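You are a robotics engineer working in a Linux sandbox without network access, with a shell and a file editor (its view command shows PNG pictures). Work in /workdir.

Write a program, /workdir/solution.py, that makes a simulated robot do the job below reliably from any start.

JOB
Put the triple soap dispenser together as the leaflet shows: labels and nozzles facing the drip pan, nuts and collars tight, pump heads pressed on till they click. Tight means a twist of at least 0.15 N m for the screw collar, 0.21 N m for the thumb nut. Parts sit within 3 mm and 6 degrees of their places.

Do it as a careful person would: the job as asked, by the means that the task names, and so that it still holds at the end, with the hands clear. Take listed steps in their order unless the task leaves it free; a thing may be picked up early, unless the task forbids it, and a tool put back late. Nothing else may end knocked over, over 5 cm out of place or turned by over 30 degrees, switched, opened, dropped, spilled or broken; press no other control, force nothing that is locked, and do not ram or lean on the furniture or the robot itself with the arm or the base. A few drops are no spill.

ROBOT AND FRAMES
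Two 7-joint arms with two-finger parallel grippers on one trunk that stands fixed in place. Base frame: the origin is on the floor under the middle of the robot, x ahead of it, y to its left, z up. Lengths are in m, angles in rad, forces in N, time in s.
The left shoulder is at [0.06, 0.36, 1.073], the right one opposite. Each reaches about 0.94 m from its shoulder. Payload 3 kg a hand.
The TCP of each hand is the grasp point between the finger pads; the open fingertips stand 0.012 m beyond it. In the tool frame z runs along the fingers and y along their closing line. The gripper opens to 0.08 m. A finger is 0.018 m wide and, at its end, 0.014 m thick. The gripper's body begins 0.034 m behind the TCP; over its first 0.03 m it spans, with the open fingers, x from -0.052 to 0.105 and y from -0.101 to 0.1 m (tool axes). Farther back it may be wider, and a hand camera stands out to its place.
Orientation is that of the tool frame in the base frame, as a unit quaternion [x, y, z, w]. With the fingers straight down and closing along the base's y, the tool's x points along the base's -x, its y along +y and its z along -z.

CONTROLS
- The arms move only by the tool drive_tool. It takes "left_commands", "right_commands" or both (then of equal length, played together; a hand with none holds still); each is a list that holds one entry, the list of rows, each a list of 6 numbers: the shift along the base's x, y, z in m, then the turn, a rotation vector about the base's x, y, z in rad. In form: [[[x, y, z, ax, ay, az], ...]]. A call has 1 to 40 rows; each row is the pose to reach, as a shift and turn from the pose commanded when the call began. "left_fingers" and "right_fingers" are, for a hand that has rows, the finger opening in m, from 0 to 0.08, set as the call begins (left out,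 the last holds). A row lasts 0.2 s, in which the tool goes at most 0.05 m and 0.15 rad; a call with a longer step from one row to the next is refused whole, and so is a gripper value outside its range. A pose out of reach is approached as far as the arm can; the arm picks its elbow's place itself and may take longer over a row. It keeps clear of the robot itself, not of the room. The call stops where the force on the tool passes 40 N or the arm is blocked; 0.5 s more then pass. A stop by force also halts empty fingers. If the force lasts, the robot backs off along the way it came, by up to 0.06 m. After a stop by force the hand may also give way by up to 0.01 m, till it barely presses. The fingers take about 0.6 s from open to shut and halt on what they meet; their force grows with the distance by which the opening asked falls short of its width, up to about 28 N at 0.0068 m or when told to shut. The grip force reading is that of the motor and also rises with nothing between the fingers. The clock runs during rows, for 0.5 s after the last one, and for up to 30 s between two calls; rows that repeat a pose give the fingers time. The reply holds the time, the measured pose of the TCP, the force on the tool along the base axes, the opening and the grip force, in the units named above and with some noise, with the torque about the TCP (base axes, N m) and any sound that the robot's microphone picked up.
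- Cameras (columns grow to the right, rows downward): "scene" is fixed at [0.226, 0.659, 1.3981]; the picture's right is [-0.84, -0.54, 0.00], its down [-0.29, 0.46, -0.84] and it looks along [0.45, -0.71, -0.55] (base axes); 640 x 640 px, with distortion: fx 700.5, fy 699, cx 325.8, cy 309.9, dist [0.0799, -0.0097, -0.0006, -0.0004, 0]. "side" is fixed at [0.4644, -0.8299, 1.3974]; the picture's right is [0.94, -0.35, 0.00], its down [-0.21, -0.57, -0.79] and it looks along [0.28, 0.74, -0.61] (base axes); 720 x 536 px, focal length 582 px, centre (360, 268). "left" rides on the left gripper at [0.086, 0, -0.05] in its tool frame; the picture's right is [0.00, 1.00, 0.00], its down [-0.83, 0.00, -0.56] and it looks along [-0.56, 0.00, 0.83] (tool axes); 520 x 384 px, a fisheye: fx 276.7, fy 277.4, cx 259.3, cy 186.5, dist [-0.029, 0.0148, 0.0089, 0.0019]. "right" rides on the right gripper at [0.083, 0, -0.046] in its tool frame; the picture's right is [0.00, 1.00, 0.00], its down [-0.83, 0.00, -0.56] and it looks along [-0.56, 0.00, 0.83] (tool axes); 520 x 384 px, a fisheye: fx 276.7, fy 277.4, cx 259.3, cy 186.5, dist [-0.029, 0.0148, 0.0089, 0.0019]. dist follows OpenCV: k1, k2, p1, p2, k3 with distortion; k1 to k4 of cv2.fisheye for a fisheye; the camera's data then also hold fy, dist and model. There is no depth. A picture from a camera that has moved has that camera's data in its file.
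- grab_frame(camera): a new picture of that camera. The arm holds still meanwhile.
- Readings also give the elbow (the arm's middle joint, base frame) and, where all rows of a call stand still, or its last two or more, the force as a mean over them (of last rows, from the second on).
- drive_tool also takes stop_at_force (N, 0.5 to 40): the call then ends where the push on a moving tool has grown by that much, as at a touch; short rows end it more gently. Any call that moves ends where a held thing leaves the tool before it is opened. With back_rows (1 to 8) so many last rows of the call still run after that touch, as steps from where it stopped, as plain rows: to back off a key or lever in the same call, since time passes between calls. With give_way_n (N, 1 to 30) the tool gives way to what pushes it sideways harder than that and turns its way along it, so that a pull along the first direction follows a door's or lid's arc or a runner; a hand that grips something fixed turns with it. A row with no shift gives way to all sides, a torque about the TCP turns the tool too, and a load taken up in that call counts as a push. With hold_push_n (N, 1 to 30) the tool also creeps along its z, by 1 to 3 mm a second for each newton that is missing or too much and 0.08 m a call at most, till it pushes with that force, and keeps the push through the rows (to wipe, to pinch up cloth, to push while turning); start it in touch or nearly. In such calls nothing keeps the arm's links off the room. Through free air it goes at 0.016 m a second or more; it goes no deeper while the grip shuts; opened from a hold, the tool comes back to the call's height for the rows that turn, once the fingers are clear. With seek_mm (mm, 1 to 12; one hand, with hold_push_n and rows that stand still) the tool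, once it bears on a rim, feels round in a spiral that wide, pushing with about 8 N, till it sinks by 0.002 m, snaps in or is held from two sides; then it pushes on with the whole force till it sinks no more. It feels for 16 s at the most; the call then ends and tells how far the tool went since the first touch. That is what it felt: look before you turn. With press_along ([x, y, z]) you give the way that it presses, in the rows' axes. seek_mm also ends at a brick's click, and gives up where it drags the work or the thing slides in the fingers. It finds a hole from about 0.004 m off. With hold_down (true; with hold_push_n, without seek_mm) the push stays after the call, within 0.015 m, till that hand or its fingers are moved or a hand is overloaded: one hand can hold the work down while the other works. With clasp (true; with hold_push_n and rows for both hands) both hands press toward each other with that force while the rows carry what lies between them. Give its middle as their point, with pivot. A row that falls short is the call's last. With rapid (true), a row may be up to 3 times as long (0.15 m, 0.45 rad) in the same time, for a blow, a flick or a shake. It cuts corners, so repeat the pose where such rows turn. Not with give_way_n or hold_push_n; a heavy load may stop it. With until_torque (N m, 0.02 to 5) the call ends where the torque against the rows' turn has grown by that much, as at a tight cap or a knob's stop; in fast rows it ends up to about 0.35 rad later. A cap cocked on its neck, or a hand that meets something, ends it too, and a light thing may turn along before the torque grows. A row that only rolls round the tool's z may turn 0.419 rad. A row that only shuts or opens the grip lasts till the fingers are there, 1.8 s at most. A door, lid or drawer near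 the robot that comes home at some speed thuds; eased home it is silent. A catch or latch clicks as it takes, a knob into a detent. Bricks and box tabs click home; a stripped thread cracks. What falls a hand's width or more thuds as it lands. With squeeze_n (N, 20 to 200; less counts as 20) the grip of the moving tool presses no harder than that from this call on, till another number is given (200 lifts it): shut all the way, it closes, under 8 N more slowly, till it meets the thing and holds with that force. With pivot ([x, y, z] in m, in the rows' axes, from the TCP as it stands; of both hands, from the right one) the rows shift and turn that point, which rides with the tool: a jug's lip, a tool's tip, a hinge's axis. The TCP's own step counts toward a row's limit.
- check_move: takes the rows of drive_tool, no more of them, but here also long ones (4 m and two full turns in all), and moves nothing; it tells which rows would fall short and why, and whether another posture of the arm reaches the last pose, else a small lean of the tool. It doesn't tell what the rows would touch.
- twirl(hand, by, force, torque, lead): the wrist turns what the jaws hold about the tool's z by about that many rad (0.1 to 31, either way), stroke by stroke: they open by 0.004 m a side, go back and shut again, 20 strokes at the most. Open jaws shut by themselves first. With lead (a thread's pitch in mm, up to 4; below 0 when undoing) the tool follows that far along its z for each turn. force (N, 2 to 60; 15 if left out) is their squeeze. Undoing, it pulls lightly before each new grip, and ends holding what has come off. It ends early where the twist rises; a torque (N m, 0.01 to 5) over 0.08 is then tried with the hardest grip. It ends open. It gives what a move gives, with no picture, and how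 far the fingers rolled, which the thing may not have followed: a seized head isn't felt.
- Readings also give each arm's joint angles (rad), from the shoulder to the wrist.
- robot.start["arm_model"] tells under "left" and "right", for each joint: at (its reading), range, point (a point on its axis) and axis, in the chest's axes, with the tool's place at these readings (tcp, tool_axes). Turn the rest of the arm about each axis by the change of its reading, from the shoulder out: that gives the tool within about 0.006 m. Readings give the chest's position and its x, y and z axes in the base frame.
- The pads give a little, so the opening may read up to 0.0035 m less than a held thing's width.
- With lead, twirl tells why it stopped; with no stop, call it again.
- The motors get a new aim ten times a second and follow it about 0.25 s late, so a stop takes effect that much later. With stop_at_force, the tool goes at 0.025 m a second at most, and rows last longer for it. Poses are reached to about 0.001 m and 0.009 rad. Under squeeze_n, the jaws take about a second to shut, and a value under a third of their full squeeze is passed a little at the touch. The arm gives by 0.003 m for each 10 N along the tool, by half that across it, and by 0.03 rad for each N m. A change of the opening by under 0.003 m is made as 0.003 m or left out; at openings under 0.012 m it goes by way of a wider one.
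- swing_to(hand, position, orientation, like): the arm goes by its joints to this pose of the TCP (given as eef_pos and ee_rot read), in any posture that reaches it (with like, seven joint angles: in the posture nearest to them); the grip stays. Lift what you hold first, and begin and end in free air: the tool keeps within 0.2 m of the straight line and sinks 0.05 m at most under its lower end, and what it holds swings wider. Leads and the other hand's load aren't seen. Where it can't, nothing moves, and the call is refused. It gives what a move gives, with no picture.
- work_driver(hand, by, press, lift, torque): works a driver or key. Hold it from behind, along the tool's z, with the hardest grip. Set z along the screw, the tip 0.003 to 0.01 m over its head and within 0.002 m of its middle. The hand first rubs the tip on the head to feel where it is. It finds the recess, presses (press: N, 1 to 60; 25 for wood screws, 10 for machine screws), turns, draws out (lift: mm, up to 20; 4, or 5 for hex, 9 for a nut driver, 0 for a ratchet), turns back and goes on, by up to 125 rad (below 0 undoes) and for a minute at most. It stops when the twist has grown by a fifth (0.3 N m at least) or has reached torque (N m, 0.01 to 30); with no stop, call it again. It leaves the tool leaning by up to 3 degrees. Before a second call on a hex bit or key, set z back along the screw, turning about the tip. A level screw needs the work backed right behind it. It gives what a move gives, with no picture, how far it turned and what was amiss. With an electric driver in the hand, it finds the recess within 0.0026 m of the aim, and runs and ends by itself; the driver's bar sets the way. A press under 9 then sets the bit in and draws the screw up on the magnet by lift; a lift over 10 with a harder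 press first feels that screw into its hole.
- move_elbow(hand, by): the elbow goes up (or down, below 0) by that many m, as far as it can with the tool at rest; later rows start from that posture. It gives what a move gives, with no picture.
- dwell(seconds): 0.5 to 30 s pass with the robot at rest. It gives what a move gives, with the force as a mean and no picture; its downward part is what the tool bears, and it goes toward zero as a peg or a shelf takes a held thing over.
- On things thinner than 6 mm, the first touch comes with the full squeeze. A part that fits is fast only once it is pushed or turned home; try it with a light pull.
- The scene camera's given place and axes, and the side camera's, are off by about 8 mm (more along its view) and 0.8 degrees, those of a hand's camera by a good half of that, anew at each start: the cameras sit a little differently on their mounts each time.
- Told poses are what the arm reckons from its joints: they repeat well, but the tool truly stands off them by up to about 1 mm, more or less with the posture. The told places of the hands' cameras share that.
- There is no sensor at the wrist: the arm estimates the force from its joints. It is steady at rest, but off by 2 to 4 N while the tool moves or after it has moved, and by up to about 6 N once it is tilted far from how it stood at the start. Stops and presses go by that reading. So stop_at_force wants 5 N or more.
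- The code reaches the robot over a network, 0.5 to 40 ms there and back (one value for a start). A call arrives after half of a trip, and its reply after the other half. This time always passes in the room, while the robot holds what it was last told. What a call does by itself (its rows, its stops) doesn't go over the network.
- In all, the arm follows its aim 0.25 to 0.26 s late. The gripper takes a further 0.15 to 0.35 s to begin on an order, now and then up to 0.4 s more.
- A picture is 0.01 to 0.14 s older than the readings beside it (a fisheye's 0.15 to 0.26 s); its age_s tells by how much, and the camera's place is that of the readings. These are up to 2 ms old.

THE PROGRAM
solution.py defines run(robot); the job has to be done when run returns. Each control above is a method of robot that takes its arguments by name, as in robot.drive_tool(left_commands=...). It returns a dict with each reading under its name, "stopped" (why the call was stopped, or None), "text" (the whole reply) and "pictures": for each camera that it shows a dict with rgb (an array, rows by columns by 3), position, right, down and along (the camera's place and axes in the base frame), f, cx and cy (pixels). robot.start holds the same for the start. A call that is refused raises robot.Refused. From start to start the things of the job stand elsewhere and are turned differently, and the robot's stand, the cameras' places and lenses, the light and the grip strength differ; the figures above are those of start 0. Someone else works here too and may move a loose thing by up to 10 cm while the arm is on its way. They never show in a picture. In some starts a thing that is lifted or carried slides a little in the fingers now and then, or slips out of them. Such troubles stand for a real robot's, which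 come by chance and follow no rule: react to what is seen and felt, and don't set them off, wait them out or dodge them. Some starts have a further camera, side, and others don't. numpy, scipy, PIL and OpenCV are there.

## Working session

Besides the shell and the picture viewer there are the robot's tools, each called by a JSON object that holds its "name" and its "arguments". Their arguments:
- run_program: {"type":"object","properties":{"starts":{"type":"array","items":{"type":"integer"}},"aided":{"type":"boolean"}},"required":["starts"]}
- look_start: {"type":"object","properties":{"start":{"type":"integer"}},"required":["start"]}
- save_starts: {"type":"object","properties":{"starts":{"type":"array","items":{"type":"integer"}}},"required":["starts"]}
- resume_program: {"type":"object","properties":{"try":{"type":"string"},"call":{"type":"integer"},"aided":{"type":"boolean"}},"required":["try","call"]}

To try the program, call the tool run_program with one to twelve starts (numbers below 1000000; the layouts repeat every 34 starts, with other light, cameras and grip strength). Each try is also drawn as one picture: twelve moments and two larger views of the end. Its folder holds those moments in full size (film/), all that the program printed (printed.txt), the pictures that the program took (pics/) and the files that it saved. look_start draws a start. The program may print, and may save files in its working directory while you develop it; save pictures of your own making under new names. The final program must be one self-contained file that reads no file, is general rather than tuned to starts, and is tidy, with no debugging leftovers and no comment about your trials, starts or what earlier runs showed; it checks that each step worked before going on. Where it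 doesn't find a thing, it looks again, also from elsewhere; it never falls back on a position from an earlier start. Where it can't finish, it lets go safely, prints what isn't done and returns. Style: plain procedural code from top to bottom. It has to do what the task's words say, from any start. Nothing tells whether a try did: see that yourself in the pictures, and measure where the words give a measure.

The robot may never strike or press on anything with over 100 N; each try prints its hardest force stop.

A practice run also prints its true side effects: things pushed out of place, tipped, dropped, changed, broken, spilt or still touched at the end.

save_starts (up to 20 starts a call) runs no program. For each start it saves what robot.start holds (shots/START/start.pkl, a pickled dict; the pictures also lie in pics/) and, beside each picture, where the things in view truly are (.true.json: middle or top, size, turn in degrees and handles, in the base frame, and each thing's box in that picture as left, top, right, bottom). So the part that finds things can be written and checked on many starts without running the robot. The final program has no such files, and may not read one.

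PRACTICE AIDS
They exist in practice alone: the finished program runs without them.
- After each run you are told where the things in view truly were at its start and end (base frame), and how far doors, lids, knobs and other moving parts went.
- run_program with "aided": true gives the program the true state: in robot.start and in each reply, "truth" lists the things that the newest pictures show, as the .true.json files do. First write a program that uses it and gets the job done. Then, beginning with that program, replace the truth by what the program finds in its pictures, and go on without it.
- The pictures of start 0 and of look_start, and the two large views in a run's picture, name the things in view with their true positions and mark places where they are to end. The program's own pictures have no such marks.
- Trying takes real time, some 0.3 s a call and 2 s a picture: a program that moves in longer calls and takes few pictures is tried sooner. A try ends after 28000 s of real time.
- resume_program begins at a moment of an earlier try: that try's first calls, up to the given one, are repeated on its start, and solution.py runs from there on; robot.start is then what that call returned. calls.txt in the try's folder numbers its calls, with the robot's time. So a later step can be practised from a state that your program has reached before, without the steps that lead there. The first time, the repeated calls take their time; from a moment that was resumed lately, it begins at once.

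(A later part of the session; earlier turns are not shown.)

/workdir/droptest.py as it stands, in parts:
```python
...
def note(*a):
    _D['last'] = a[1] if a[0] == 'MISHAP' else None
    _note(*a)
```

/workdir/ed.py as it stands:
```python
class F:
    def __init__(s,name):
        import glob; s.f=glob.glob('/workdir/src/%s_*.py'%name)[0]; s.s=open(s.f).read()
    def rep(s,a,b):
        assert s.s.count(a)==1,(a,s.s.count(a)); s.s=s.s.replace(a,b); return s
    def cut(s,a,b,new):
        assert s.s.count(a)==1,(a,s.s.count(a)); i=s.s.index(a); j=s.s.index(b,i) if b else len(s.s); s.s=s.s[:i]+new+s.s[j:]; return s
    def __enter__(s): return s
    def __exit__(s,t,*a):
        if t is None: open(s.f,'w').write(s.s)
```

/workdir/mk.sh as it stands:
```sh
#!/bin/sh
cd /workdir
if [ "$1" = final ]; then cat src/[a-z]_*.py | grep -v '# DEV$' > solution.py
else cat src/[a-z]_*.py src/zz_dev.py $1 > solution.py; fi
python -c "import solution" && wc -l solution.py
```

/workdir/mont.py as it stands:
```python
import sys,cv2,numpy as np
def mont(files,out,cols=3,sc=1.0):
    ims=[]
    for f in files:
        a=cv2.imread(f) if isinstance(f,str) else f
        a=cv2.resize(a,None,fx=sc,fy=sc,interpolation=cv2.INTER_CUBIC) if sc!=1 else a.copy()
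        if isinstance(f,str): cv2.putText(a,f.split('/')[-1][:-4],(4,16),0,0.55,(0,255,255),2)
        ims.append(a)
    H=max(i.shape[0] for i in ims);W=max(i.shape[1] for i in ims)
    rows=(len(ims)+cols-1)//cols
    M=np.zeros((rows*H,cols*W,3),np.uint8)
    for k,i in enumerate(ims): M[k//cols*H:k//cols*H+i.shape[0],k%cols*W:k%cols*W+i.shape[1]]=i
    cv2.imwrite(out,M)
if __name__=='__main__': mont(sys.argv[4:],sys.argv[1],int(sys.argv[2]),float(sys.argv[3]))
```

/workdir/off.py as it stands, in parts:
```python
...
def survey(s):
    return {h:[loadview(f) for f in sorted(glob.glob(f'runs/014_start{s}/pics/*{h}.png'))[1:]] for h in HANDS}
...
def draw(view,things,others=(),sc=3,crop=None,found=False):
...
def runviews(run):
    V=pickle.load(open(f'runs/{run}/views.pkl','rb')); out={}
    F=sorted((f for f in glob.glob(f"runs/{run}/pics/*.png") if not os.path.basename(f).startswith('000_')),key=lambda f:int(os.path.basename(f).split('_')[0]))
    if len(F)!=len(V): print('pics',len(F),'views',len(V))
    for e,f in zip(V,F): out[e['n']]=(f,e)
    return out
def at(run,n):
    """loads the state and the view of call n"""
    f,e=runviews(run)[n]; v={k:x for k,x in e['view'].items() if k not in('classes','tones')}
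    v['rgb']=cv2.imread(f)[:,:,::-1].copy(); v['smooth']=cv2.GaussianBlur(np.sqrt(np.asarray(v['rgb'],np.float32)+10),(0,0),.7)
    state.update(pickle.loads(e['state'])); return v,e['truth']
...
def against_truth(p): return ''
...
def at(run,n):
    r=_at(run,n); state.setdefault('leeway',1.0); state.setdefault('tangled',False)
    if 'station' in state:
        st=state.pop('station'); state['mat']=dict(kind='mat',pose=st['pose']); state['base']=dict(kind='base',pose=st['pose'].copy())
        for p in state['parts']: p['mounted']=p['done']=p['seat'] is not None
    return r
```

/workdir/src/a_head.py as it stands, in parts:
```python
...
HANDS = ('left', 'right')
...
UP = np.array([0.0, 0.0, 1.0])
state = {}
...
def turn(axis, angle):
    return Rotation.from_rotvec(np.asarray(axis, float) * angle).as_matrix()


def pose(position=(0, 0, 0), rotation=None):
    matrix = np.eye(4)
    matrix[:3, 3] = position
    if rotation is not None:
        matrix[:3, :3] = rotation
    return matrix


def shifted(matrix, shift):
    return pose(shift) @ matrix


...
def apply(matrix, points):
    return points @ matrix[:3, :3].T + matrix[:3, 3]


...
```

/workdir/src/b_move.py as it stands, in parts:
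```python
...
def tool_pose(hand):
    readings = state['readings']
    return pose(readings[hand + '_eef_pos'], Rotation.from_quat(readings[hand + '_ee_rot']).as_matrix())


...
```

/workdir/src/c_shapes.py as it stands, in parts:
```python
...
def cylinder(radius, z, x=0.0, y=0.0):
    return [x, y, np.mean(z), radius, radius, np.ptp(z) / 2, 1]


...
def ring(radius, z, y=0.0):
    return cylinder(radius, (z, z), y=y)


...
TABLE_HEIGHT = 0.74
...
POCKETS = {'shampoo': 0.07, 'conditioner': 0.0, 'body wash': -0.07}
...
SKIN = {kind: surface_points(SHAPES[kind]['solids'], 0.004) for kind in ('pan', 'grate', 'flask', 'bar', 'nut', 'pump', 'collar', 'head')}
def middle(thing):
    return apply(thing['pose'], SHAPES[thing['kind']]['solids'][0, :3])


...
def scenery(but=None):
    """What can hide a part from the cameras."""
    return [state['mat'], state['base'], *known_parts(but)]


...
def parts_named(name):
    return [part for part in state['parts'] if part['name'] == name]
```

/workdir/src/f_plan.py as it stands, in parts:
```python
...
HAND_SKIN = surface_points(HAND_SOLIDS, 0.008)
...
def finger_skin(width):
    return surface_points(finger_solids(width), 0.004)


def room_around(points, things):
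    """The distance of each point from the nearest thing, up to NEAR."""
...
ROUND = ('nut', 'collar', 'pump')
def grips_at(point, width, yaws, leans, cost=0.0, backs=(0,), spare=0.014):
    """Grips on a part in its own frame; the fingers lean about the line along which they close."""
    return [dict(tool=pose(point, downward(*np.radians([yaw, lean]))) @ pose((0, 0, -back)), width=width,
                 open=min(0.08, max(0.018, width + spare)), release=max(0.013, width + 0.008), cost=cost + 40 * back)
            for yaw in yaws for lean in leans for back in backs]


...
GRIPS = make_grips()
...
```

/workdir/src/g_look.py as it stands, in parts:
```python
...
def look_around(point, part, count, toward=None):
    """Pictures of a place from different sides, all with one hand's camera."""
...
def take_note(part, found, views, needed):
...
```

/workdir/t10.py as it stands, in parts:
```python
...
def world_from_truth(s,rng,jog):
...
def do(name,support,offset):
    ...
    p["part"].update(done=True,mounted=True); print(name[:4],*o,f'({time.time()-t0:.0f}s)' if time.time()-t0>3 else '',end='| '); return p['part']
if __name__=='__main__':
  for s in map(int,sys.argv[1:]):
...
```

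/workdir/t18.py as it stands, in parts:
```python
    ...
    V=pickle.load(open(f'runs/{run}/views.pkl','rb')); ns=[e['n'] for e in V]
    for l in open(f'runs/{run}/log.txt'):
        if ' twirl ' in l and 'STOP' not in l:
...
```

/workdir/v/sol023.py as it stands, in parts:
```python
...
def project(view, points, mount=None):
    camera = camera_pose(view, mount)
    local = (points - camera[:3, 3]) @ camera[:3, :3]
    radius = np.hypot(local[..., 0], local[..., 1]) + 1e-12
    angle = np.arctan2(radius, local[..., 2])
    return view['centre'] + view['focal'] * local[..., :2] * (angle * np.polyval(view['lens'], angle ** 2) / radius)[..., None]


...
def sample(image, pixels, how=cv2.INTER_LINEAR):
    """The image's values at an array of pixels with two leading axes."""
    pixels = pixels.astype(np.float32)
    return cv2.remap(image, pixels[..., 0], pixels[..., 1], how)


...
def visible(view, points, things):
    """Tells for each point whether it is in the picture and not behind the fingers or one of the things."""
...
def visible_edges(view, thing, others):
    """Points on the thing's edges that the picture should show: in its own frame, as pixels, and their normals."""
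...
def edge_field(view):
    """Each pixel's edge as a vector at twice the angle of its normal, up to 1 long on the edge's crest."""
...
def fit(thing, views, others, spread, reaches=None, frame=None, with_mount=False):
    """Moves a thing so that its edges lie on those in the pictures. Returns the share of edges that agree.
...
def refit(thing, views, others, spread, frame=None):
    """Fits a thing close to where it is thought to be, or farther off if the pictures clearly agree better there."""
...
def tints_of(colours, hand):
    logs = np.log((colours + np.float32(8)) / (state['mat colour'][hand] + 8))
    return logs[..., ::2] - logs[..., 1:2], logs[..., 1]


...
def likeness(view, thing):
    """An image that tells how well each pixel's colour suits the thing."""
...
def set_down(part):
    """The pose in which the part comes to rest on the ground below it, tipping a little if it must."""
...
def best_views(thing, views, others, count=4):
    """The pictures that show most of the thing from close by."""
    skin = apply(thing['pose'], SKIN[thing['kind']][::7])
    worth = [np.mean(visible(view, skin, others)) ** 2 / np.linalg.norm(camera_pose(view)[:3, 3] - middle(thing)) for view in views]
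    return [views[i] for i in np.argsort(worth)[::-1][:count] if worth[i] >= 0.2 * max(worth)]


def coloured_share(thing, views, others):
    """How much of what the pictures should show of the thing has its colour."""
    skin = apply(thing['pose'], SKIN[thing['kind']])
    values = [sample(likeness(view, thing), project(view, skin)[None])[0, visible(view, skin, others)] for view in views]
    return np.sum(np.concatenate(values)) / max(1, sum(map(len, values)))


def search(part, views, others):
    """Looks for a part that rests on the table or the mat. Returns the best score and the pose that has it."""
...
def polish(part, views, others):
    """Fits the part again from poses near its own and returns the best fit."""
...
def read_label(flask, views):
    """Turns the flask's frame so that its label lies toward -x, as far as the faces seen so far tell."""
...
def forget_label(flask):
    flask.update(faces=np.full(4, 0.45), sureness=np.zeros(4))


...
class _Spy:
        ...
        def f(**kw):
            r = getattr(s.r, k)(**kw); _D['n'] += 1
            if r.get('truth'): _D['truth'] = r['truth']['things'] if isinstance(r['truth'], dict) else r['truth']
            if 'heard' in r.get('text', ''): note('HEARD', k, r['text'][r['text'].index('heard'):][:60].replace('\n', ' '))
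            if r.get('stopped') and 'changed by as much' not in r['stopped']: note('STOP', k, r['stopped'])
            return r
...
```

```bash
cd /workdir && g(){ grep -v -E 'first|calibrated|touch|STOP' runs/$1/log.txt | awk -v a=$2 -v b=$3 '$1>=a && $1<=b' | sed -E 's/TRUTH//; s/(-?[0-9]+\.[0-9][0-9])[0-9]+/\1/g' | cut -c1-140; echo; }; g 027_start12 140 200; g 027_start20 135 190; g 027_start18 175 207
```

```text
141 t256 confirm collar 0.78 0.27 [0.59 -0.70 0.08] (err [-0.4 -0.1 1.1] tilt 0/0)
141 t256 MISHAP the collar is not where it was
158 t280 found collar 0.59 (err [-0.4 0.9 1.5] tilt 1/0)
164 t295 confirm collar 0.75 0.28 [0.14 -0.69 0.03] (err [-0.3 0.2 1.6] tilt 1/0)
164 t295 MISHAP the collar is not where it was
181 t319 found collar 0.66 (err [-0.5 0.5 1.5] tilt 1/0)
187 t332 confirm collar 0.72 0.29 [0.08 -0.48 -0.00] (err [-0.4 -0.0 1.5] tilt 1/0)
187 t332 MISHAP the collar is not where it was
188 t334 SKIP collar the collar is not where it was

140 t252 found collar 0.50 (err [0.44 0.00 0.60] tilt 0/0)
140 t252 found collar 0.52 (err [0.35 0.04 0.49] tilt 0/0)
145 t265 confirm collar 0.64 0.62 [-0.01 -0.67 0.07] (err [0.34 -0.63 0.56] tilt 0/0)
149 t270 confirm collar 0.43 0.24 [0.02 -0.94 0.33] (err [0.4 -1.6 0.9] tilt 0/0)
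149 t270 MISHAP the collar is not where it was
166 t293 found collar 0.58 (err [0.32 0.00 0.47] tilt 1/0)
171 t305 confirm collar 0.69 0.62 [-0.08 -0.83 0.07] (err [0.24 -0.82 0.54] tilt 1/0)
175 t310 confirm collar 0.56 0.24 [0.18 -0.27 0.51] (err [0.42 -1.09 1.06] tilt 1/0)
175 t310 MISHAP the collar is not where it was
176 t311 SKIP collar the collar is not where it was

182 t318 confirm nut 0.65 0.92 [0.05 -0.16 -0.00] (err [142.5 -17.9 0.7] tilt 0/0)
186 t323 confirm nut 0.64 0.96 [-1.3 -0.6 0.9] (err [141.2 -18.5 1.6] tilt 0/0)
188 t326 gripped nut 0.02 0.02 30.40 [-4.0 -1.1 1.4]
190 t329 MISHAP drop
207 t350 found nut 0.01 (err [142.0 -17.1 54.2] tilt 0/0)
207 t350 found nut 0.41 (err [130.9 -17.1 3.5] tilt 13/0)
207 t350 DROP nut 191 0.05 found [-10.8 2.1 1.8] (err [130.9 -17.1 3.5] tilt 13/0) plan 0.9 [(0, 142)]
```

```bash
cd /workdir && cat > t25.py <<'E'
from off import *
ims=[];ims2=[]
for run,n,name in (('027_start12',141,'collar'),('027_start12',158,'collar'),('027_start20',149,'collar'),('027_start20',145,'collar'),('027_start18',207,'nut')):
    v,T=at(run,n); eye=v['tool'][:3,3]
    p=min([p for p in parts_named(name) if p['pose'] is not None],key=lambda p:np.linalg.norm((middle(p)-eye)[:2]))
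    if name=='nut': p=dict(p,pose=pose((*middle(p)[:2],.749)))
    c=project(v,middle(p)); crop=lambda a:cv2.resize(cv2.getRectSubPix(a,(110,110),(float(c[0]),float(c[1]))),(250,250))
    ims.append(crop(v['rgb'][:,:,::-1].copy())); ims2.append(crop(cv2.cvtColor(np.uint8(255*likeness(v,p)),cv2.COLOR_GRAY2BGR)))
    sk=apply(p['pose'],SKIN[name]); px=project(v,sk)[None]; vis=visible(v,sk,[]); t,tone=tints_of(sample(v['rgb'],px)[0,vis],v['hand'])
    print(run,n,v['hand'],state['mat colour'][v['hand']],np.percentile(t,[25,50,75],axis=0).round(2).tolist(),np.percentile(tone,[25,50,75]).round(2))
cv2.imwrite('v/o.png',np.vstack([np.hstack(ims),np.hstack(ims2)]))
E
python t25.py
```

```text
027_start12 141 left [116. 135. 127.] [[-0.05, 0.02], [0.02, 0.04], [0.32, 0.05]] [-0.41 -0.22 -0.04]
027_start12 158 left [116. 135. 127.] [[0.37, 0.04], [0.42, 0.05], [0.49, 0.06]] [-0.01  0.21  0.33]
027_start20 149 left [114. 147. 150.] [[-0.01, -0.02], [0.04, -0.0], [0.32, 0.02]] [-0.87 -0.69 -0.46]
027_start20 145 left [114. 147. 150.] [[-0.03, -0.01], [0.17, -0.0], [0.26, 0.01]] [-0.55 -0.13  0.18]
027_start18 207 right [104. 132. 134.] [[-0.0, -0.04], [0.16, -0.01], [0.26, 0.01]] [-0.99 -0.84 -0.18]
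```

View /workdir/v/o.png

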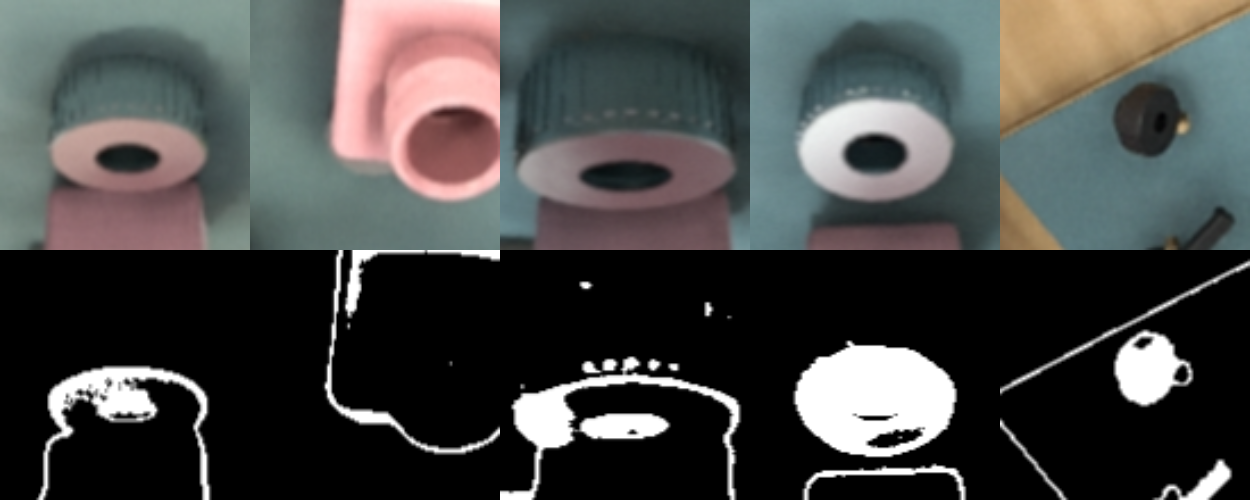

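```bash
cd /workdir && for x in 022_start9:120 023_start3:502 026_start11:143 026_start14:123 026_start16:448 026_start26:199 026_start30:210; do r=${x%:*}; n=${x#*:}; echo "== $x"; grep -E "^ *($((n-3))|$((n-2))|$((n-1))|$n) " runs/$r/calls.txt | cut -c1-150; done; head -3 runs/026_start30/calls.txt | cut -c1-200
```

```text
== 022_start9:120
117 200.4 s grab_frame
118 202.6 s drive_tool
119 203.8 s drive_tool
120 205.1 s drive_tool
== 023_start3:502
499 1070.7 s drive_tool
500 1071.8 s drive_tool
501 1073.4 s drive_tool
502 1075.5 s drive_tool
== 026_start11:143
140 238.8 s grab_frame
141 240.9 s drive_tool
142 242.2 s drive_tool
143 243.7 s drive_tool
== 026_start14:123
120 215.2 s dwell
121 215.2 s grab_frame
122 217.4 s drive_tool
123 219.9 s drive_tool
== 026_start16:448
445 1022.2 s drive_tool
446 1023.3 s drive_tool
447 1024.2 s drive_tool
448 1025.8 s drive_tool
== 026_start26:199
196 329.8 s grab_frame
197 331.9 s drive_tool
198 333.1 s drive_tool
199 333.6 s drive_tool
== 026_start30:210
207 342.2 s drive_tool
208 344.1 s drive_tool
209 345.4 s drive_tool
210 346.8 s drive_tool
1 1.8 s drive_tool
2 2.9 s drive_tool
3 3.9 s dwell
```

```bash
cd /workdir && grep -h -E "found pump" runs/027_start*/log.txt | awk '{print $5}' | sort -n | tr '\n' ' '; echo; grep -h "confirm pump" runs/023*/log.txt | awk '{print $5"/"$6}' | sort -n | head -20 | tr '\n' ' '; cat > t26.py <<'E'
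from off import *
ims=[]
for run,n in (('027_start12',549),('027_start18',506),('027_start20',469),('027_start31',589),('027_start20',316)):
    R=runviews(run); ns=[k for k in sorted(R) if k<=n][-6:]; V=[at(run,k)[0] for k in ns]; nx=[k for k in sorted(R) if k>n][0]; at(run,nx)
    name='head' if n==316 else 'pump'
    P=[p for p in parts_named(name) if not p['lost'] and (p['pose'][2,2]<.95)]
    p=P[-1]; v=best_views(p,V,scenery(p))[0]; ims.append(draw(v,[p],sc=2,crop=256))
cv2.imwrite('v/o.png',np.hstack(ims))
E
python t26.py
```

```text
0 0 0 0 0 0.0227 0.03403 0.03817 0.0397 0.04099 0.04198 0.04499 0.0471 0.04951 0.05277 0.0568 0.0568 0.05786 0.05842 0.06088 0.06624 0.06627 0.06959 0.07016 0.07344 0.07344 0.08057 0.08271 0.08423 0.08562 0.08824 0.09214 0.10 0.10 0.11 0.12 0.12 0.13 0.14 0.15 0.15 0.15 0.15 0.16 0.16 0.16 0.16 0.17 0.17 0.17 0.17 0.18 0.18 0.18 0.18 0.19 0.19 0.19 0.19 0.20 0.20 0.20 0.20 0.21 0.22 0.22 0.22 0.22 0.22 0.22 0.22 0.23 0.23 0.23 0.24 0.24 0.25 0.25 0.25 0.26 0.27 0.27 0.29 0.29 0.30 0.30 0.30 0.30 0.31 0.31 0.32 0.35 0.35 0.36 0.37 0.37 0.39 0.40 0.40 0.50 
0.44/0.98 0.51/0.96 0.55/0.38 0.55/0.76 0.56/0.87 0.56/0.93 0.58/0.71 0.58/0.84 0.59/0.61 0.59/0.96 0.60/0.50 0.60/0.95 0.60/0.96 0.61/0.75 0.61/0.93 0.61/0.96 0.62/0.73 0.64/0.85 0.64/0.97 0.64/0.98 
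```

View /workdir/v/o.png

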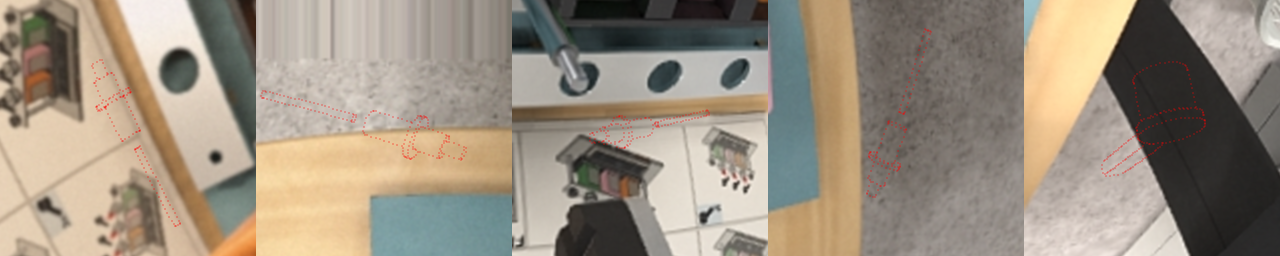

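```bash
cd /workdir && cat > t27.py <<'E'
from off import *
def crisp(thing,views,others):
    vals=[]
    for view in views:
        pts,px,n=visible_edges(view,thing,others)
        if len(pts):
            d=np.c_[n[:,0]**2-n[:,1]**2,2*n[:,0]*n[:,1]]; vals.append(np.sum(sample(edge_field(view),px[None])[0]*d,axis=1))
    v=np.concatenate(vals) if vals else np.zeros(1); return v.sum()/max(25,len(v)),(v>.4).sum()/max(25,len(v))
if __name__=='__main__':
  for s in sys.argv[1:]:
    run='027_start'+s; R=runviews(run); L=[l.split() for l in open(f'runs/{run}/log.txt') if ' DROP ' in l]
    for l in L[::2]:
        n0=int([x for x in l[3:6] if x.isdigit()][0]); ns=[k for k in sorted(R) if k>n0][:3]; V=[at(run,k)[0] for k in ns]
        lost=[p for p in state['parts'] if p['lost'] and not p['missing']]
        if not lost: continue
        for p in [lost[0]]+[dict(kind=k,name=k) for k in ('pump','head','nut','collar') if k!=lost[0]['kind']][:2]:
            o=scenery()+([] if p is lost[0] else []); f=search(p,V,o); ch=best_views(f,V,o)
            d=np.linalg.norm((middle(f)-middle(lost[0]))[:2])
            print(s,n0,p['kind'],'own' if p is lost[0] else 'other','near' if d<.03 else 'far','%.2f col %.2f crisp %.2f %.2f'%(f['score'],coloured_share(f,ch,o),*crisp(f,ch,o)),flush=True)
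E
export OMP_NUM_THREADS=1; (timeout 500 python t27.py 1 12 18 20 > v/a.txt & timeout 500 python t27.py 22 24 29 31 > v/b.txt; wait); cat v/a.txt v/b.txt | sort -k4,5 -k3,3 -k6n | awk '$6>.24 || $4=="own" && $5=="near"' | cut -d' ' -f3- | column -c 200
```

```text
bash: column: command not found
```

```bash
cd /workdir && cat v/a.txt v/b.txt | sort -k4,5 -k3,3 -k6n | awk '$6>.24 || $4=="own" && $5=="near"' | cut -d' ' -f3- | sed 's/col //; s/crisp //' | paste - - -
```

```text
head other far 0.28 0.88 0.16 0.19	head other far 0.28 1.00 0.09 0.12	head other far 0.29 0.60 0.25 0.38
head other far 0.29 1.00 0.11 0.16	head other far 0.30 0.98 0.10 0.12	head other far 0.30 1.00 0.07 0.09
head other far 0.30 0.64 0.28 0.39	head other far 0.31 0.97 0.11 0.20	head other far 0.31 0.92 0.21 0.28
head other far 0.31 0.95 0.09 0.15	head other far 0.31 1.00 0.05 0.11	head other far 0.31 0.91 0.10 0.23
head other far 0.32 0.85 0.09 0.16	head other far 0.33 0.95 0.13 0.16	head other far 0.33 0.89 0.11 0.16
head other far 0.34 0.98 0.11 0.15	head other far 0.35 0.83 -0.01 0.16	head other far 0.37 0.67 0.26 0.37
head other far 0.39 1.00 0.10 0.15	head other far 0.40 0.99 0.08 0.14	head other far 0.40 0.72 0.14 0.26
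head other far 0.43 0.97 0.21 0.27	head other far 0.47 1.00 0.19 0.22	head other far 0.49 1.00 0.25 0.34
head other far 0.63 1.00 0.21 0.35	nut other far 0.25 1.00 0.06 0.15	nut other far 0.28 1.00 0.10 0.12
nut other far 0.30 1.00 0.05 0.06	nut other far 0.36 0.90 0.08 0.10	nut other far 0.37 0.94 0.07 0.06
nut other far 0.38 0.99 0.10 0.16	nut other far 0.40 0.87 0.18 0.23	nut other far 0.48 1.00 -0.02 0.00
nut other far 0.56 1.00 0.09 0.12	pump other far 0.25 0.96 -0.02 0.03	pump other far 0.25 0.90 0.12 0.15
pump other far 0.25 0.93 0.02 0.09	pump other far 0.25 0.77 0.10 0.16	pump other far 0.26 0.96 0.08 0.06
pump other far 0.26 1.00 0.01 0.03	pump other far 0.28 0.70 0.02 0.11	pump other far 0.28 0.92 -0.01 0.02
pump other far 0.29 0.79 0.09 0.23	pump other far 0.30 0.99 0.07 0.13	pump other far 0.32 0.87 0.11 0.20
pump other far 0.33 0.93 0.17 0.28	pump other far 0.33 0.94 0.09 0.13	pump other far 0.34 0.75 0.04 0.23
pump other far 0.35 0.84 0.08 0.16	pump other far 0.35 0.99 0.06 0.17	pump other far 0.35 0.93 -0.00 0.14
pump other far 0.36 0.79 0.05 0.15	pump other far 0.37 0.90 0.12 0.17	pump other far 0.38 0.92 0.10 0.15
pump other far 0.38 0.92 0.09 0.09	pump other far 0.38 0.90 0.11 0.20	pump other far 0.40 0.79 0.18 0.29
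pump other far 0.40 0.78 0.19 0.29	pump other far 0.42 0.83 0.08 0.20	pump other far 0.43 0.94 0.06 0.17
nut other near 0.26 0.62 0.16 0.26	nut other near 0.30 0.65 0.15 0.19	flask own far 0.61 0.84 0.56 0.73
head own far 0.38 0.66 0.30 0.36	pump own far 0.25 0.95 0.04 0.06	pump own far 0.26 0.92 0.07 0.14
pump own far 0.29 0.85 -0.01 0.03	pump own far 0.33 0.83 0.10 0.18	pump own far 0.40 0.93 0.11 0.21
collar own near 0.56 0.76 0.59 0.79	collar own near 0.59 0.84 0.59 0.81	collar own near 0.62 0.76 0.63 0.82
collar own near 0.63 0.78 0.59 0.82	collar own near 0.64 0.76 0.54 0.75	collar own near 0.64 0.82 0.62 0.78
collar own near 0.65 0.78 0.62 0.84	collar own near 0.66 0.77 0.56 0.80	collar own near 0.66 0.80 0.60 0.83
collar own near 0.67 0.82 0.62 0.86	collar own near 0.69 0.78 0.62 0.87	collar own near 0.69 0.79 0.59 0.79
collar own near 0.74 0.84 0.60 0.82	flask own near 0.47 0.79 0.55 0.75	flask own near 0.47 0.89 0.44 0.57
flask own near 0.48 0.76 0.54 0.70	flask own near 0.48 0.77 0.49 0.65	flask own near 0.50 0.75 0.52 0.71
flask own near 0.61 0.93 0.50 0.69	flask own near 0.64 0.97 0.56 0.72	grate own near 0.62 0.79 0.54 0.70
grate own near 0.65 0.77 0.55 0.71	grate own near 0.66 0.77 0.57 0.70	grate own near 0.66 0.78 0.52 0.69
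grate own near 0.68 0.83 0.56 0.74	grate own near 0.71 0.77 0.50 0.64	head own near 0.32 0.68 0.25 0.25
head own near 0.35 0.74 0.25 0.37	head own near 0.54 0.75 0.57 0.69	head own near 0.56 0.71 0.54 0.69
head own near 0.60 0.77 0.42 0.51	head own near 0.63 0.77 0.51 0.69	head own near 0.63 0.82 0.49 0.66
head own near 0.70 0.78 0.54 0.75	head own near 0.70 0.83 0.50 0.70	nut own near 0.63 0.77 0.61 0.85
nut own near 0.64 0.80 0.63 0.80	nut own near 0.65 0.83 0.57 0.78	nut own near 0.66 0.81 0.62 0.82
nut own near 0.67 0.85 0.59 0.80	nut own near 0.71 0.85 0.58 0.75	nut own near 0.72 0.87 0.62 0.85
pan own near 0.55 0.93 0.51 0.58	pan own near 0.57 0.85 0.50 0.56	
```

```bash
cd /workdir && cp -r src v/src_before_tumble && python - <<'E'
from ed import F
with F('c') as f:
    f.rep("[cylinder(0.008, (0, 0.007))], [ring(0.0041, 0.0172)]),","[cylinder(0.008, (0, 0.007))], [ring(0.0041, 0.0172), ring(0.008, 0.0001)]),")
    f.rep("marks=[ring(0.007, 0.0175)]),","marks=[ring(0.007, 0.0175), ring(0.0145, 0.0001)]),")
with F('d') as f:
    f.rep("""def align(thing, views, others, spread, frame):""",'''def doubled(normals):
    return np.c_[normals[:, 0] ** 2 - normals[:, 1] ** 2, 2 * normals[:, 0] * normals[:, 1]]


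def edge_evidence(thing, views, others):
    """How strongly the pictures show edges that run along the thing's own: about 0.55 where it is, 0.1 by chance."""
    edges = [(view, *visible_edges(view, thing, others)[1:]) for view in views]
    total = sum(np.sum(sample(edge_field(view), pixels[None]) * doubled(normals)) for view, pixels, normals in edges if len(pixels))
    return total / max(25, sum(len(pixels) for _, pixels, _ in edges))


def align(thing, views, others, spread, frame):''')
    f.rep("""                doubled = np.c_[normals[:, 0] ** 2 - normals[:, 1] ** 2, 2 * normals[:, 0] * normals[:, 1]]
                scores += np.hypot(1, blur) * np.sum(field * doubled, axis=(1, 2)) / count""",
"""                scores += np.hypot(1, blur) * np.sum(field * doubled(normals), axis=(1, 2)) / count""")
with F('e') as f:
    f.cut("# The ways a part can rest,","def tints_of",'''# The ways a part can rest, as turns about its x and y in degrees, and the turn about the vertical after which it repeats.
RESTS = {'flask': [(0, 0, 90), (0, 90, 360)], 'pan': [(0, 0, 180)], 'grate': [(0, 0, 180)], 'bar': [(0, 0, 180)],
         'collar': [(0, 0, 1)], 'nut': [(0, 0, 1)], 'head': [(0, 0, 360)], 'pump': [(0, 84, 360)]}
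# The further ways in which it can rest after a fall.
TUMBLES = {'collar': [(0, 90, 360), (180, 0, 1)], 'nut': [(0, 90, 360), (180, 0, 1)], 'head': [(85, -8, 360), (-85, -8, 360), (180, 0, 360)]}


def rest_rotation(rest):
    return Rotation.from_euler('xy', rest[:2], degrees=True).as_matrix()


''')
    f.rep("""    for about_x, about_y, period in RESTS[kind]:
        rotation = turn((0, 1, 0), np.radians(about_y)) @ turn((1, 0, 0), np.radians(about_x))
""","""    for rest in RESTS[kind] + TUMBLES.get(kind, []) * part['fallen']:
        rotation = rest_rotation(rest)
""")
    f.rep("np.radians(range(0, period, step)), 3)","np.radians(range(0, rest[2], step)), 3)")
    f.rep("""    return polish(max(trials, key=lambda trial: trial['score']), views, others)""",
"""    trials.sort(key=score_of, reverse=True)
    return max((polish(trial, views, others) for trial in trials[:3 if part['fallen'] else 1]), key=score_of)""")
    f.rep("""def search(part, views, others):
    \"\"\"Looks for a part that rests on the table or the mat. Returns the best score and the pose that has it.\"\"\"""",
'''def rate(part, views, others):
    """Scores a pose by the part's edges and colour in the pictures."""
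    part['score'] = edge_evidence(part, views, others) * min(1, coloured_share(part, views, others) / 0.6)


def score_of(part):
    return part['score']


def search(part, views, others):
    """Looks for a part that rests on the table or the mat. Returns it in the pose that scores best."""''')
    f.rep("""    share = fit(part, views, others, (0.002, 0.002, 0.002, tilt, tilt, 0.1), (2, 1.5))""","""    fit(part, views, others, (0.002, 0.002, 0.002, tilt, tilt, 0.1), (2, 1.5))""")
    f.rep("""    part['score'] = share * coloured_share(part, views, others) / (1 + (off_ground / 0.004) ** 2)""",
"""    rate(part, views, others)
    part['score'] /= 1 + (off_ground / 0.004) ** 2""")
    f.rep("(0.6 if attempt < 6 else 0.45)","(0.55 if attempt < 6 else 0.45)")
with F('g') as f:
    f.cut("def take_note(","def look_for_label",'''def take_note(part, found, views, needed):
    note('found', part['name'], found['score'], against_truth(found))  # DEV
    if found['score'] > needed:
        part.update(pose=found['pose'], lost=False)
        if part['kind'] in ROUND and abs(part['pose'][2, 2]) < 0.7:
            part['pose'] = part['pose'] @ pose(rotation=turn(UP, np.arctan2(part['pose'][2, 1], part['pose'][2, 0])))
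        if part['kind'] == 'flask':
            forget_label(part)
            read_label(part, views)


def try_at(part, place, views):
    """The part as it fits best close to that place, with its score."""
    trial, others = dict(part, pose=place), scenery()
    chosen = best_views(trial, views, others)
    refit(trial, chosen, others, (0.004, 0.004, 0.004, 0.12, 0.12, 0.12))
    rate(trial, chosen, others)
    return trial


def find_in(views, parts, needed=0.36):
    """Looks in the pictures for lost parts, first where they may be expected and then anywhere."""
    expected = []
    for part in parts:
        expected.append([try_at(part, place, views) for place in (part['pose'], *part['haunts']) if place is not None])
        if expected[-1] and not part['fallen']:
            take_note(part, max(expected[-1], key=score_of), views, 0.45)
    for part, trials in zip(parts, expected):
        if part['lost']:
            found = max([search(part, views, scenery()), *trials], key=score_of)
            take_note(part, found, views, needed)
            if part['lost'] and found['score'] > 0.25:
                part['haunts'] = [found['pose'], *part['haunts'][:2]]


def look_closely(part, place):
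    """Looks for a lost part around that place, and for others that were lost there."""
    point = middle(dict(part, pose=place))
    views = look_around(np.r_[point[:2], np.clip(point[2], TABLE_HEIGHT + 0.06, TABLE_HEIGHT + 0.14)], part, 3)
    if views:
        find_in(views, [other for other in state['parts'] if other is part or other['lost'] and other['pose'] is not None
                        and np.linalg.norm(middle(other) - point) < 0.12], 0.34)


def locate(part):
    """Looks for a lost part, where it may be expected and then all over the table."""
    visited = []
    for hand in (None, *sorted(HANDS, key=lambda hand: hand != state['hand'])):
        if part['lost'] and hand:
            find_in(survey(hand), [part])
        for place in (part['pose'], *part['haunts']):
            if part['lost'] and place is not None and all(np.linalg.norm((place - other)[:2, 3]) > 0.04 for other in visited):
                visited.append(place)
                look_closely(part, place)
    part['missing'] = part['lost']
    part['fallen'] |= part['lost']


''')
    f.rep("part['side'] == hand], 0.42)","part['side'] == hand])")
    f.rep("""< 0.15:
            part['lost'] = True""","""< 0.15:
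            part.update(lost=True, fallen=True)""")
with F('h') as f:
    f.rep("    if share < (0.2 if part['doubted'] else 0.3) or colour < 0.3:","    if share < (0.2 if part['doubted'] else 0.3) or colour < 0.3 and edge_evidence(trial, views, others) < 0.33:")
    f.rep("note('confirm', part['name'], share, colour,","note('confirm', part['name'], share, colour, edge_evidence(trial, views, others),")
    f.rep("plan['part'].update(pose=tool_pose(plan['hand']) @ plan['held'], lost=True)","plan['part'].update(pose=tool_pose(plan['hand']) @ plan['held'], lost=True, fallen=True)")
    f.rep("plan['part'].update(pose=tool_pose(hand) @ plan['held'], lost=True)","plan['part'].update(pose=tool_pose(hand) @ plan['held'], lost=True, fallen=True)")
    f.rep("part.update(mounted=False, fast=False)","part.update(mounted=False, fast=False, haunts=[part['pose'], place])")
    f.rep("part.update(pose=place, doubted=False, mounted=mounted)","part.update(pose=place, doubted=False, mounted=mounted, haunts=[])")
with F('z') as f:
    f.rep("pose=None, lost=True, missing=False, doubted=False,","pose=None, haunts=[], lost=True, missing=False, fallen=False, doubted=False,")
with F('f') as f:
    f.rep("""    steep = (45, -45, 57, -57)
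""","""    steep, level, under = (45, -45, 57, -57), (90, -90), (135, -135, 147, -147, 180)
""")
    f.rep("""        'pump': grips_at((0, 0, 0.0165), 0.0135, around, both + steep, backs=(0, 0.004)),
        'collar': grips_at((0, 0, 0.015), 0.0353, around, both + steep, backs=(0, 0.003)),
        'nut': grips_at((0, 0, 0.015), 0.0273, around, both + steep, backs=(0, 0.003)),
""","""        'pump': grips_at((0, 0, 0.0165), 0.0135, around, both + steep, backs=(0, 0.004))
        + grips_at((0, 0, -0.014), 0.0145, (0, 180), level + (70, -70, 110, -110), 0.2, (0.004, 0.007)),
        'collar': grips_at((0, 0, 0.015), 0.0353, around, both + steep, backs=(0, 0.003))
        + grips_at((0, 0, 0.0085), 0.0353, (0, 180), level) + grips_at((0, 0, 0.002), 0.0353, around, under, backs=(0, 0.003)),
        'nut': grips_at((0, 0, 0.015), 0.0273, around, both + steep, backs=(0, 0.003)) + grips_at((0, 0, 0.014), 0.0273, (0, 180), steep, backs=(0.006,))
        + grips_at((0, 0, 0.012), 0.0273, (0, 180), level, backs=(0.001,)) + grips_at((0, 0, 0.004), 0.0273, around, under, backs=(0.003, 0.006)),
""")
    f.rep("""0.0084, (0, 180), both + steep, 0.4, (0, 0.005))],""","""0.0084, (0, 180), both + steep, 0.4, (0, 0.005))]
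        + [grip for y in (0, 0.003, -0.003, 0.006, -0.006) for z, leans in ((0.016, steep + level), (0.009, under))
           for grip in grips_at((-0.02, y, z), 0.0628, (85, 95, 265, 275), leans, 0.3, (0.007, 0.009, 0.011))],""")
    f.rep("""        rotations.append(part['pose'][:3, :3])
""","""        rotations.append(part['pose'][:3, :3])
    if part['pose'][2, 2] < -0.7:
        rotations += [rest_rotation(rest) for rest in TUMBLES.get(kind, [])[:-1]]
""")
    f.rep("""    if part['pose'][2, 2] < 0.7:
        goals = goals + [dict(pose=place, spare=True, cost=1.2) for place in places if place[2, 2] > 0.7]
""","""    goals = goals + [dict(pose=place, spare=True, cost=1.2 * (2 - place[2, 2])) for place in places if place[2, 2] > part['pose'][2, 2] + 0.4]
""")
E
./mk.sh; cat > t28.py <<'E'
from t10 import *
print({k:len(v) for k,v in GRIPS.items()})
rng=np.random.default_rng(int(sys.argv[1]))
OFF={'nut':(0,.13,.1175),'pump':(0,0,.128),'collar':(0,0,.1215),'head':(0,0,.152)}
for kind in sys.argv[2:]:
  for rest in TUMBLES.get(kind,RESTS[kind]):
    print('\n',kind,rest,end=': ')
    for i in range(4):
        world_from_truth(int(rng.choice([1,5,9,12,20,29])),rng,0); S=state['base']
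        for f,y in zip([p for p in state['parts'] if p['kind']=='flask'],POCKETS.values()): f.update(pose=S['pose']@pose((0,y,.012)),mounted=True,done=True)
        parts_named('bar')[0].update(pose=S['pose']@pose((0,0,.104)),mounted=True); parts_named('pan')[0].update(pose=S['pose']@pose((-.062,0,.012)),mounted=True); parts_named('grate')[0].update(pose=S['pose']@pose((-.062,0,.016)),mounted=True)
        if kind!='pump':
            for f,y in zip(parts_named('pump'),POCKETS.values()): f.update(pose=S['pose']@pose((0,y,.128)),mounted=True)
        P=parts_named(kind); p=P[0]
        for q in P[1:]: q['done']=True
        while 1:
            y=rng.uniform(.17,.36) if kind=='collar' else rng.uniform(-.37,-.16)
            p['pose']=S['pose']@pose((rng.uniform(-.17,.07),y,0),turn(UP,rng.uniform(0,7))@rest_rotation(rest)); p['pose']=set_down(p)
            if room_around(apply(p['pose'],SKIN[kind]),scenery(p)).min()>.004: break
        do(kind,S,OFF[kind]); sys.stdout.flush()
E
export OMP_NUM_THREADS=1; (timeout 560 python t28.py 1 pump collar nut > v/a.txt 2>&1 & timeout 560 python t28.py 2 head > v/b.txt 2>&1; wait); cat v/a.txt v/b.txt
```

```text
1832 solution.py
{'flask': 568, 'pump': 312, 'collar': 1544, 'nut': 1560, 'head': 2832, 'grate': 14, 'pan': 60, 'bar': 108}

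 pump (0, 84, 360): pump CLEAR r12>12s:1.1 CLEAR r18>18s:1.4 CLEAR r0>0s:0.3 CLEAR r0>0s:0.5 CLEAR FAIL!!! [ 0.023 -0.33 ] 82 | pump CLEAR r12>12s:1.1 CLEAR r24>24s:2.0 CLEAR FAIL!!! [-0.012 -0.184] 88 | pump CLEAR r12>12s:1.2 CLEAR r0>0s:0.3 CLEAR r0>0s:0.4 CLEAR r12>12s:1.4 CLEAR FAIL!!! [-0.151 -0.265] -173 | pump CLEAR r12>12s:1.2 CLEAR r12>12s:1.4 CLEAR r0>0s:0.7 CLEAR r0>0s:0.5 CLEAR FAIL!!! [-0.079 -0.235] 173 | 
 collar (0, 90, 360): coll l33>57:1.8 | coll l45>45:2.1 | coll l45>45:2.1 | coll l45>45:2.1 | 
 collar (180, 0, 1): coll l0>0s:4.9 l0>0s:4.9 r0>0s:4.8 r0>0s:4.9 l0>0s:4.9 r0>0s:4.8 FAIL!!! [-0.15  0.01] -114 | coll l0>0s:4.9 r0>0s:4.9 l0>0s:4.9 r0>0s:4.9 r0>0s:4.8 l0>0s:4.9 FAIL!!! [-0.15  0.01] -63 | coll l0>0s:4.8 r0>0s:4.9 r0>0s:4.9 l0>0s:4.8 l0>0s:4.8 l0>0s:4.8 FAIL!!! [-0.15  0.01] 68 | coll l0>0s:4.9 r0>0s:4.9 l0>0s:4.9 r0>0s:4.8 r0>0s:4.8 l0>0s:4.8 FAIL!!! [-0.15  0.01] -62 | 
 nut (0, 90, 360): nut CLEAR r18>18s:1.2 CLEAR r12>12s:1.1 CLEAR FAIL!!! [-0.103 -0.206] 6 | nut CLEAR r18>18s:1.2 CLEAR r12>12s:1.1 CLEAR r0>0s:0.4 CLEAR FAIL!!! [-0.11  -0.241] 40 | nut CLEAR r18>18s:1.2 CLEAR r12>12s:1.2 CLEAR r0>0s:0.4 CLEAR FAIL!!! [-0.074 -0.256] 140 | nut CLEAR r18>18s:1.2 CLEAR r12>12s:1.2 CLEAR FAIL!!! [-0.107 -0.262] 156 | 
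 nut (180, 0, 1): nut CLEAR r12>12s:1.1 CLEAR r0>0s:0.3 CLEAR FAIL!!! [-0.036 -0.22 ] 169 | nut CLEAR r12>12s:1.1 CLEAR FAIL!!! [ 0.004 -0.221] -37 | nut CLEAR r18>18s:1.2 CLEAR FAIL!!! [-0.12  -0.185] -134 | nut CLEAR r12>12s:1.1 CLEAR r0>0s:0.3 CLEAR r18>18s:1.3 CLEAR FAIL!!! [ 0.005 -0.243] 52 | {'flask': 568, 'pump': 312, 'collar': 1544, 'nut': 1560, 'head': 2832, 'grate': 14, 'pan': 60, 'bar': 108}

 head (85, -8, 360): head CLEAR FAIL!!! [-0.015 -0.192] 163 | head CLEAR r12>12s:1.1 CLEAR FAIL!!! [-0.072 -0.209] 78 | head CLEAR r18>18s:1.3 CLEAR FAIL!!! [ 0.038 -0.18 ] -41 | head CLEAR r12>12s:2.2 CLEAR r12>12s:1.7 CLEAR r0>0s:0.4 CLEAR FAIL!!! [ 0.001 -0.253] 77 | 
 head (-85, -8, 360): head CLEAR FAIL!!! [-0.106 -0.166] 103 | head CLEAR r12>12s:1.1 CLEAR FAIL!!! [ 0.005 -0.204] 4 | head r7>7s:4.3 r38>45:2.5 (27s)| head CLEAR r12>12s:1.7 r26>57s:3.8 l0>0:0.3 (20s)| 
 head (180, 0, 360): head CLEAR r12>12s:1.3 CLEAR r0>0s:0.3 CLEAR FAIL!!! [ 0.005 -0.288] -117 | head CLEAR r12>12s:2.1 CLEAR r0>0s:0.2 CLEAR r0>0s:0.5 CLEAR FAIL!!! [-0.102 -0.275] -82 | head CLEAR FAIL!!! [-0.014 -0.176] 37 | head CLEAR r0>0s:0.7 CLEAR r12>12s:1.2 CLEAR r0>0s:0.5 CLEAR FAIL!!! [-0.068 -0.362] -76 | 
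```

```bash
cd /workdir && cat > t29.py <<'E'
from t10 import *
world_from_truth(1,np.random.default_rng(1),0); S=state['base']; state['parts']=[]
def ok(kind,rest,g,dz=0):
    p=dict(kind=kind,number=0,pose=S['pose']@pose((-.13,.25,0),rest_rotation(rest)@pose()[:3,:3])); 
    p['pose']=set_down(p) if kind=='pump' else shifted(p['pose'],(.749+dz-apply(p['pose'],SKIN[kind])[:,2].min())*UP)
    a=p['pose']@g['tool']; 
    if -a[2,2]<.5: return -99
    f=apply(a,finger_skin(round(g['open'],3)))[:,2].min()-.749; b=apply(a,HAND_SKIN)[:,2].min()-.749
    return 1000*min(f,b-.001)
for kind,a,b in (('pump',(0,84),None),('collar',(180,0),(0,90)),('nut',(0,90),(0,0)),('nut',(180,0),(0,90)),('head',(85,-8),(0,0)),('head',(180,0),(85,-8))):
    out=[]
    for g in GRIPS[kind]:
        x=ok(kind,a,g); y=ok(kind,b,g) if b else 9
        if min(x,y)>-50: out.append((round(min(x,y),1),round(x,1),round(y,1),g['width'],g['tool'][:3,3].round(4).tolist(),g['tool'][:3,2].round(2).tolist()))
    print(kind,a,b,len(out),sum(o[0]>1 for o in out)); [print('   ',*o) for o in sorted(out,reverse=True)[:3]]
E
python t29.py
```

```text
pump (0, 84) None 57 12
    4.3 4.3 9 0.0145 [-0.007, 0.0, -0.014] [1.0, 0.0, -0.0]
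    4.3 4.3 9 0.0145 [-0.007, 0.0, -0.014] [1.0, -0.0, -0.0]
    3.7 3.7 9 0.0145 [-0.0066, 0.0, -0.0116] [0.94, 0.0, -0.34]
collar (180, 0) (0, 90) 52 0
    -6.7 -6.7 -3.2 0.0353 [-0.0016, 0.0, -0.0005] [0.54, -0.0, 0.84]
    -6.7 -6.7 -3.2 0.0353 [-0.0016, 0.0, -0.0005] [0.54, -0.0, 0.84]
    -6.9 -6.7 -6.9 0.0353 [-0.0016, 0.0004, -0.0005] [0.53, -0.14, 0.84]
nut (0, 90) (0, 0) 86 0
    -5.5 -5.5 -5.3 0.0273 [-0.005, 0.0, 0.0173] [0.84, -0.0, -0.54]
    -5.5 -5.5 -5.3 0.0273 [-0.005, 0.0, 0.0173] [0.84, -0.0, -0.54]
    -8.0 -8.0 -5.9 0.0273 [-0.0025, 0.0, 0.0166] [0.84, -0.0, -0.54]
nut (180, 0) (0, 90) 52 0
    -5.7 -5.7 -5.5 0.0273 [-0.0033, 0.0, -0.001] [0.54, -0.0, 0.84]
    -5.7 -5.7 -5.5 0.0273 [-0.0033, 0.0, -0.001] [0.54, -0.0, 0.84]
    -8.2 -8.2 -7.2 0.0273 [-0.0016, 0.0, 0.0015] [0.54, -0.0, 0.84]
head (85, -8) (0, 0) 320 0
    -0.6 7.3 -0.6 0.0628 [-0.0192, 0.0152, 0.022] [-0.07, -0.84, -0.54]
    -0.6 7.0 -0.6 0.0628 [-0.0192, 0.0152, 0.022] [-0.07, -0.84, -0.54]
    -0.6 4.3 -0.6 0.0628 [-0.0192, 0.0122, 0.022] [-0.07, -0.84, -0.54]
head (180, 0) (85, -8) 110 0
    -30.1 -30.1 4.2 0.0628 [-0.0193, 0.0137, 0.0012] [-0.06, -0.7, 0.71]
    -30.1 -30.1 4.0 0.0628 [-0.0193, 0.0137, 0.0012] [-0.06, -0.7, 0.71]
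    -30.1 -30.1 1.3 0.0628 [-0.0193, 0.0107, 0.0012] [-0.06, -0.7, 0.71]
```

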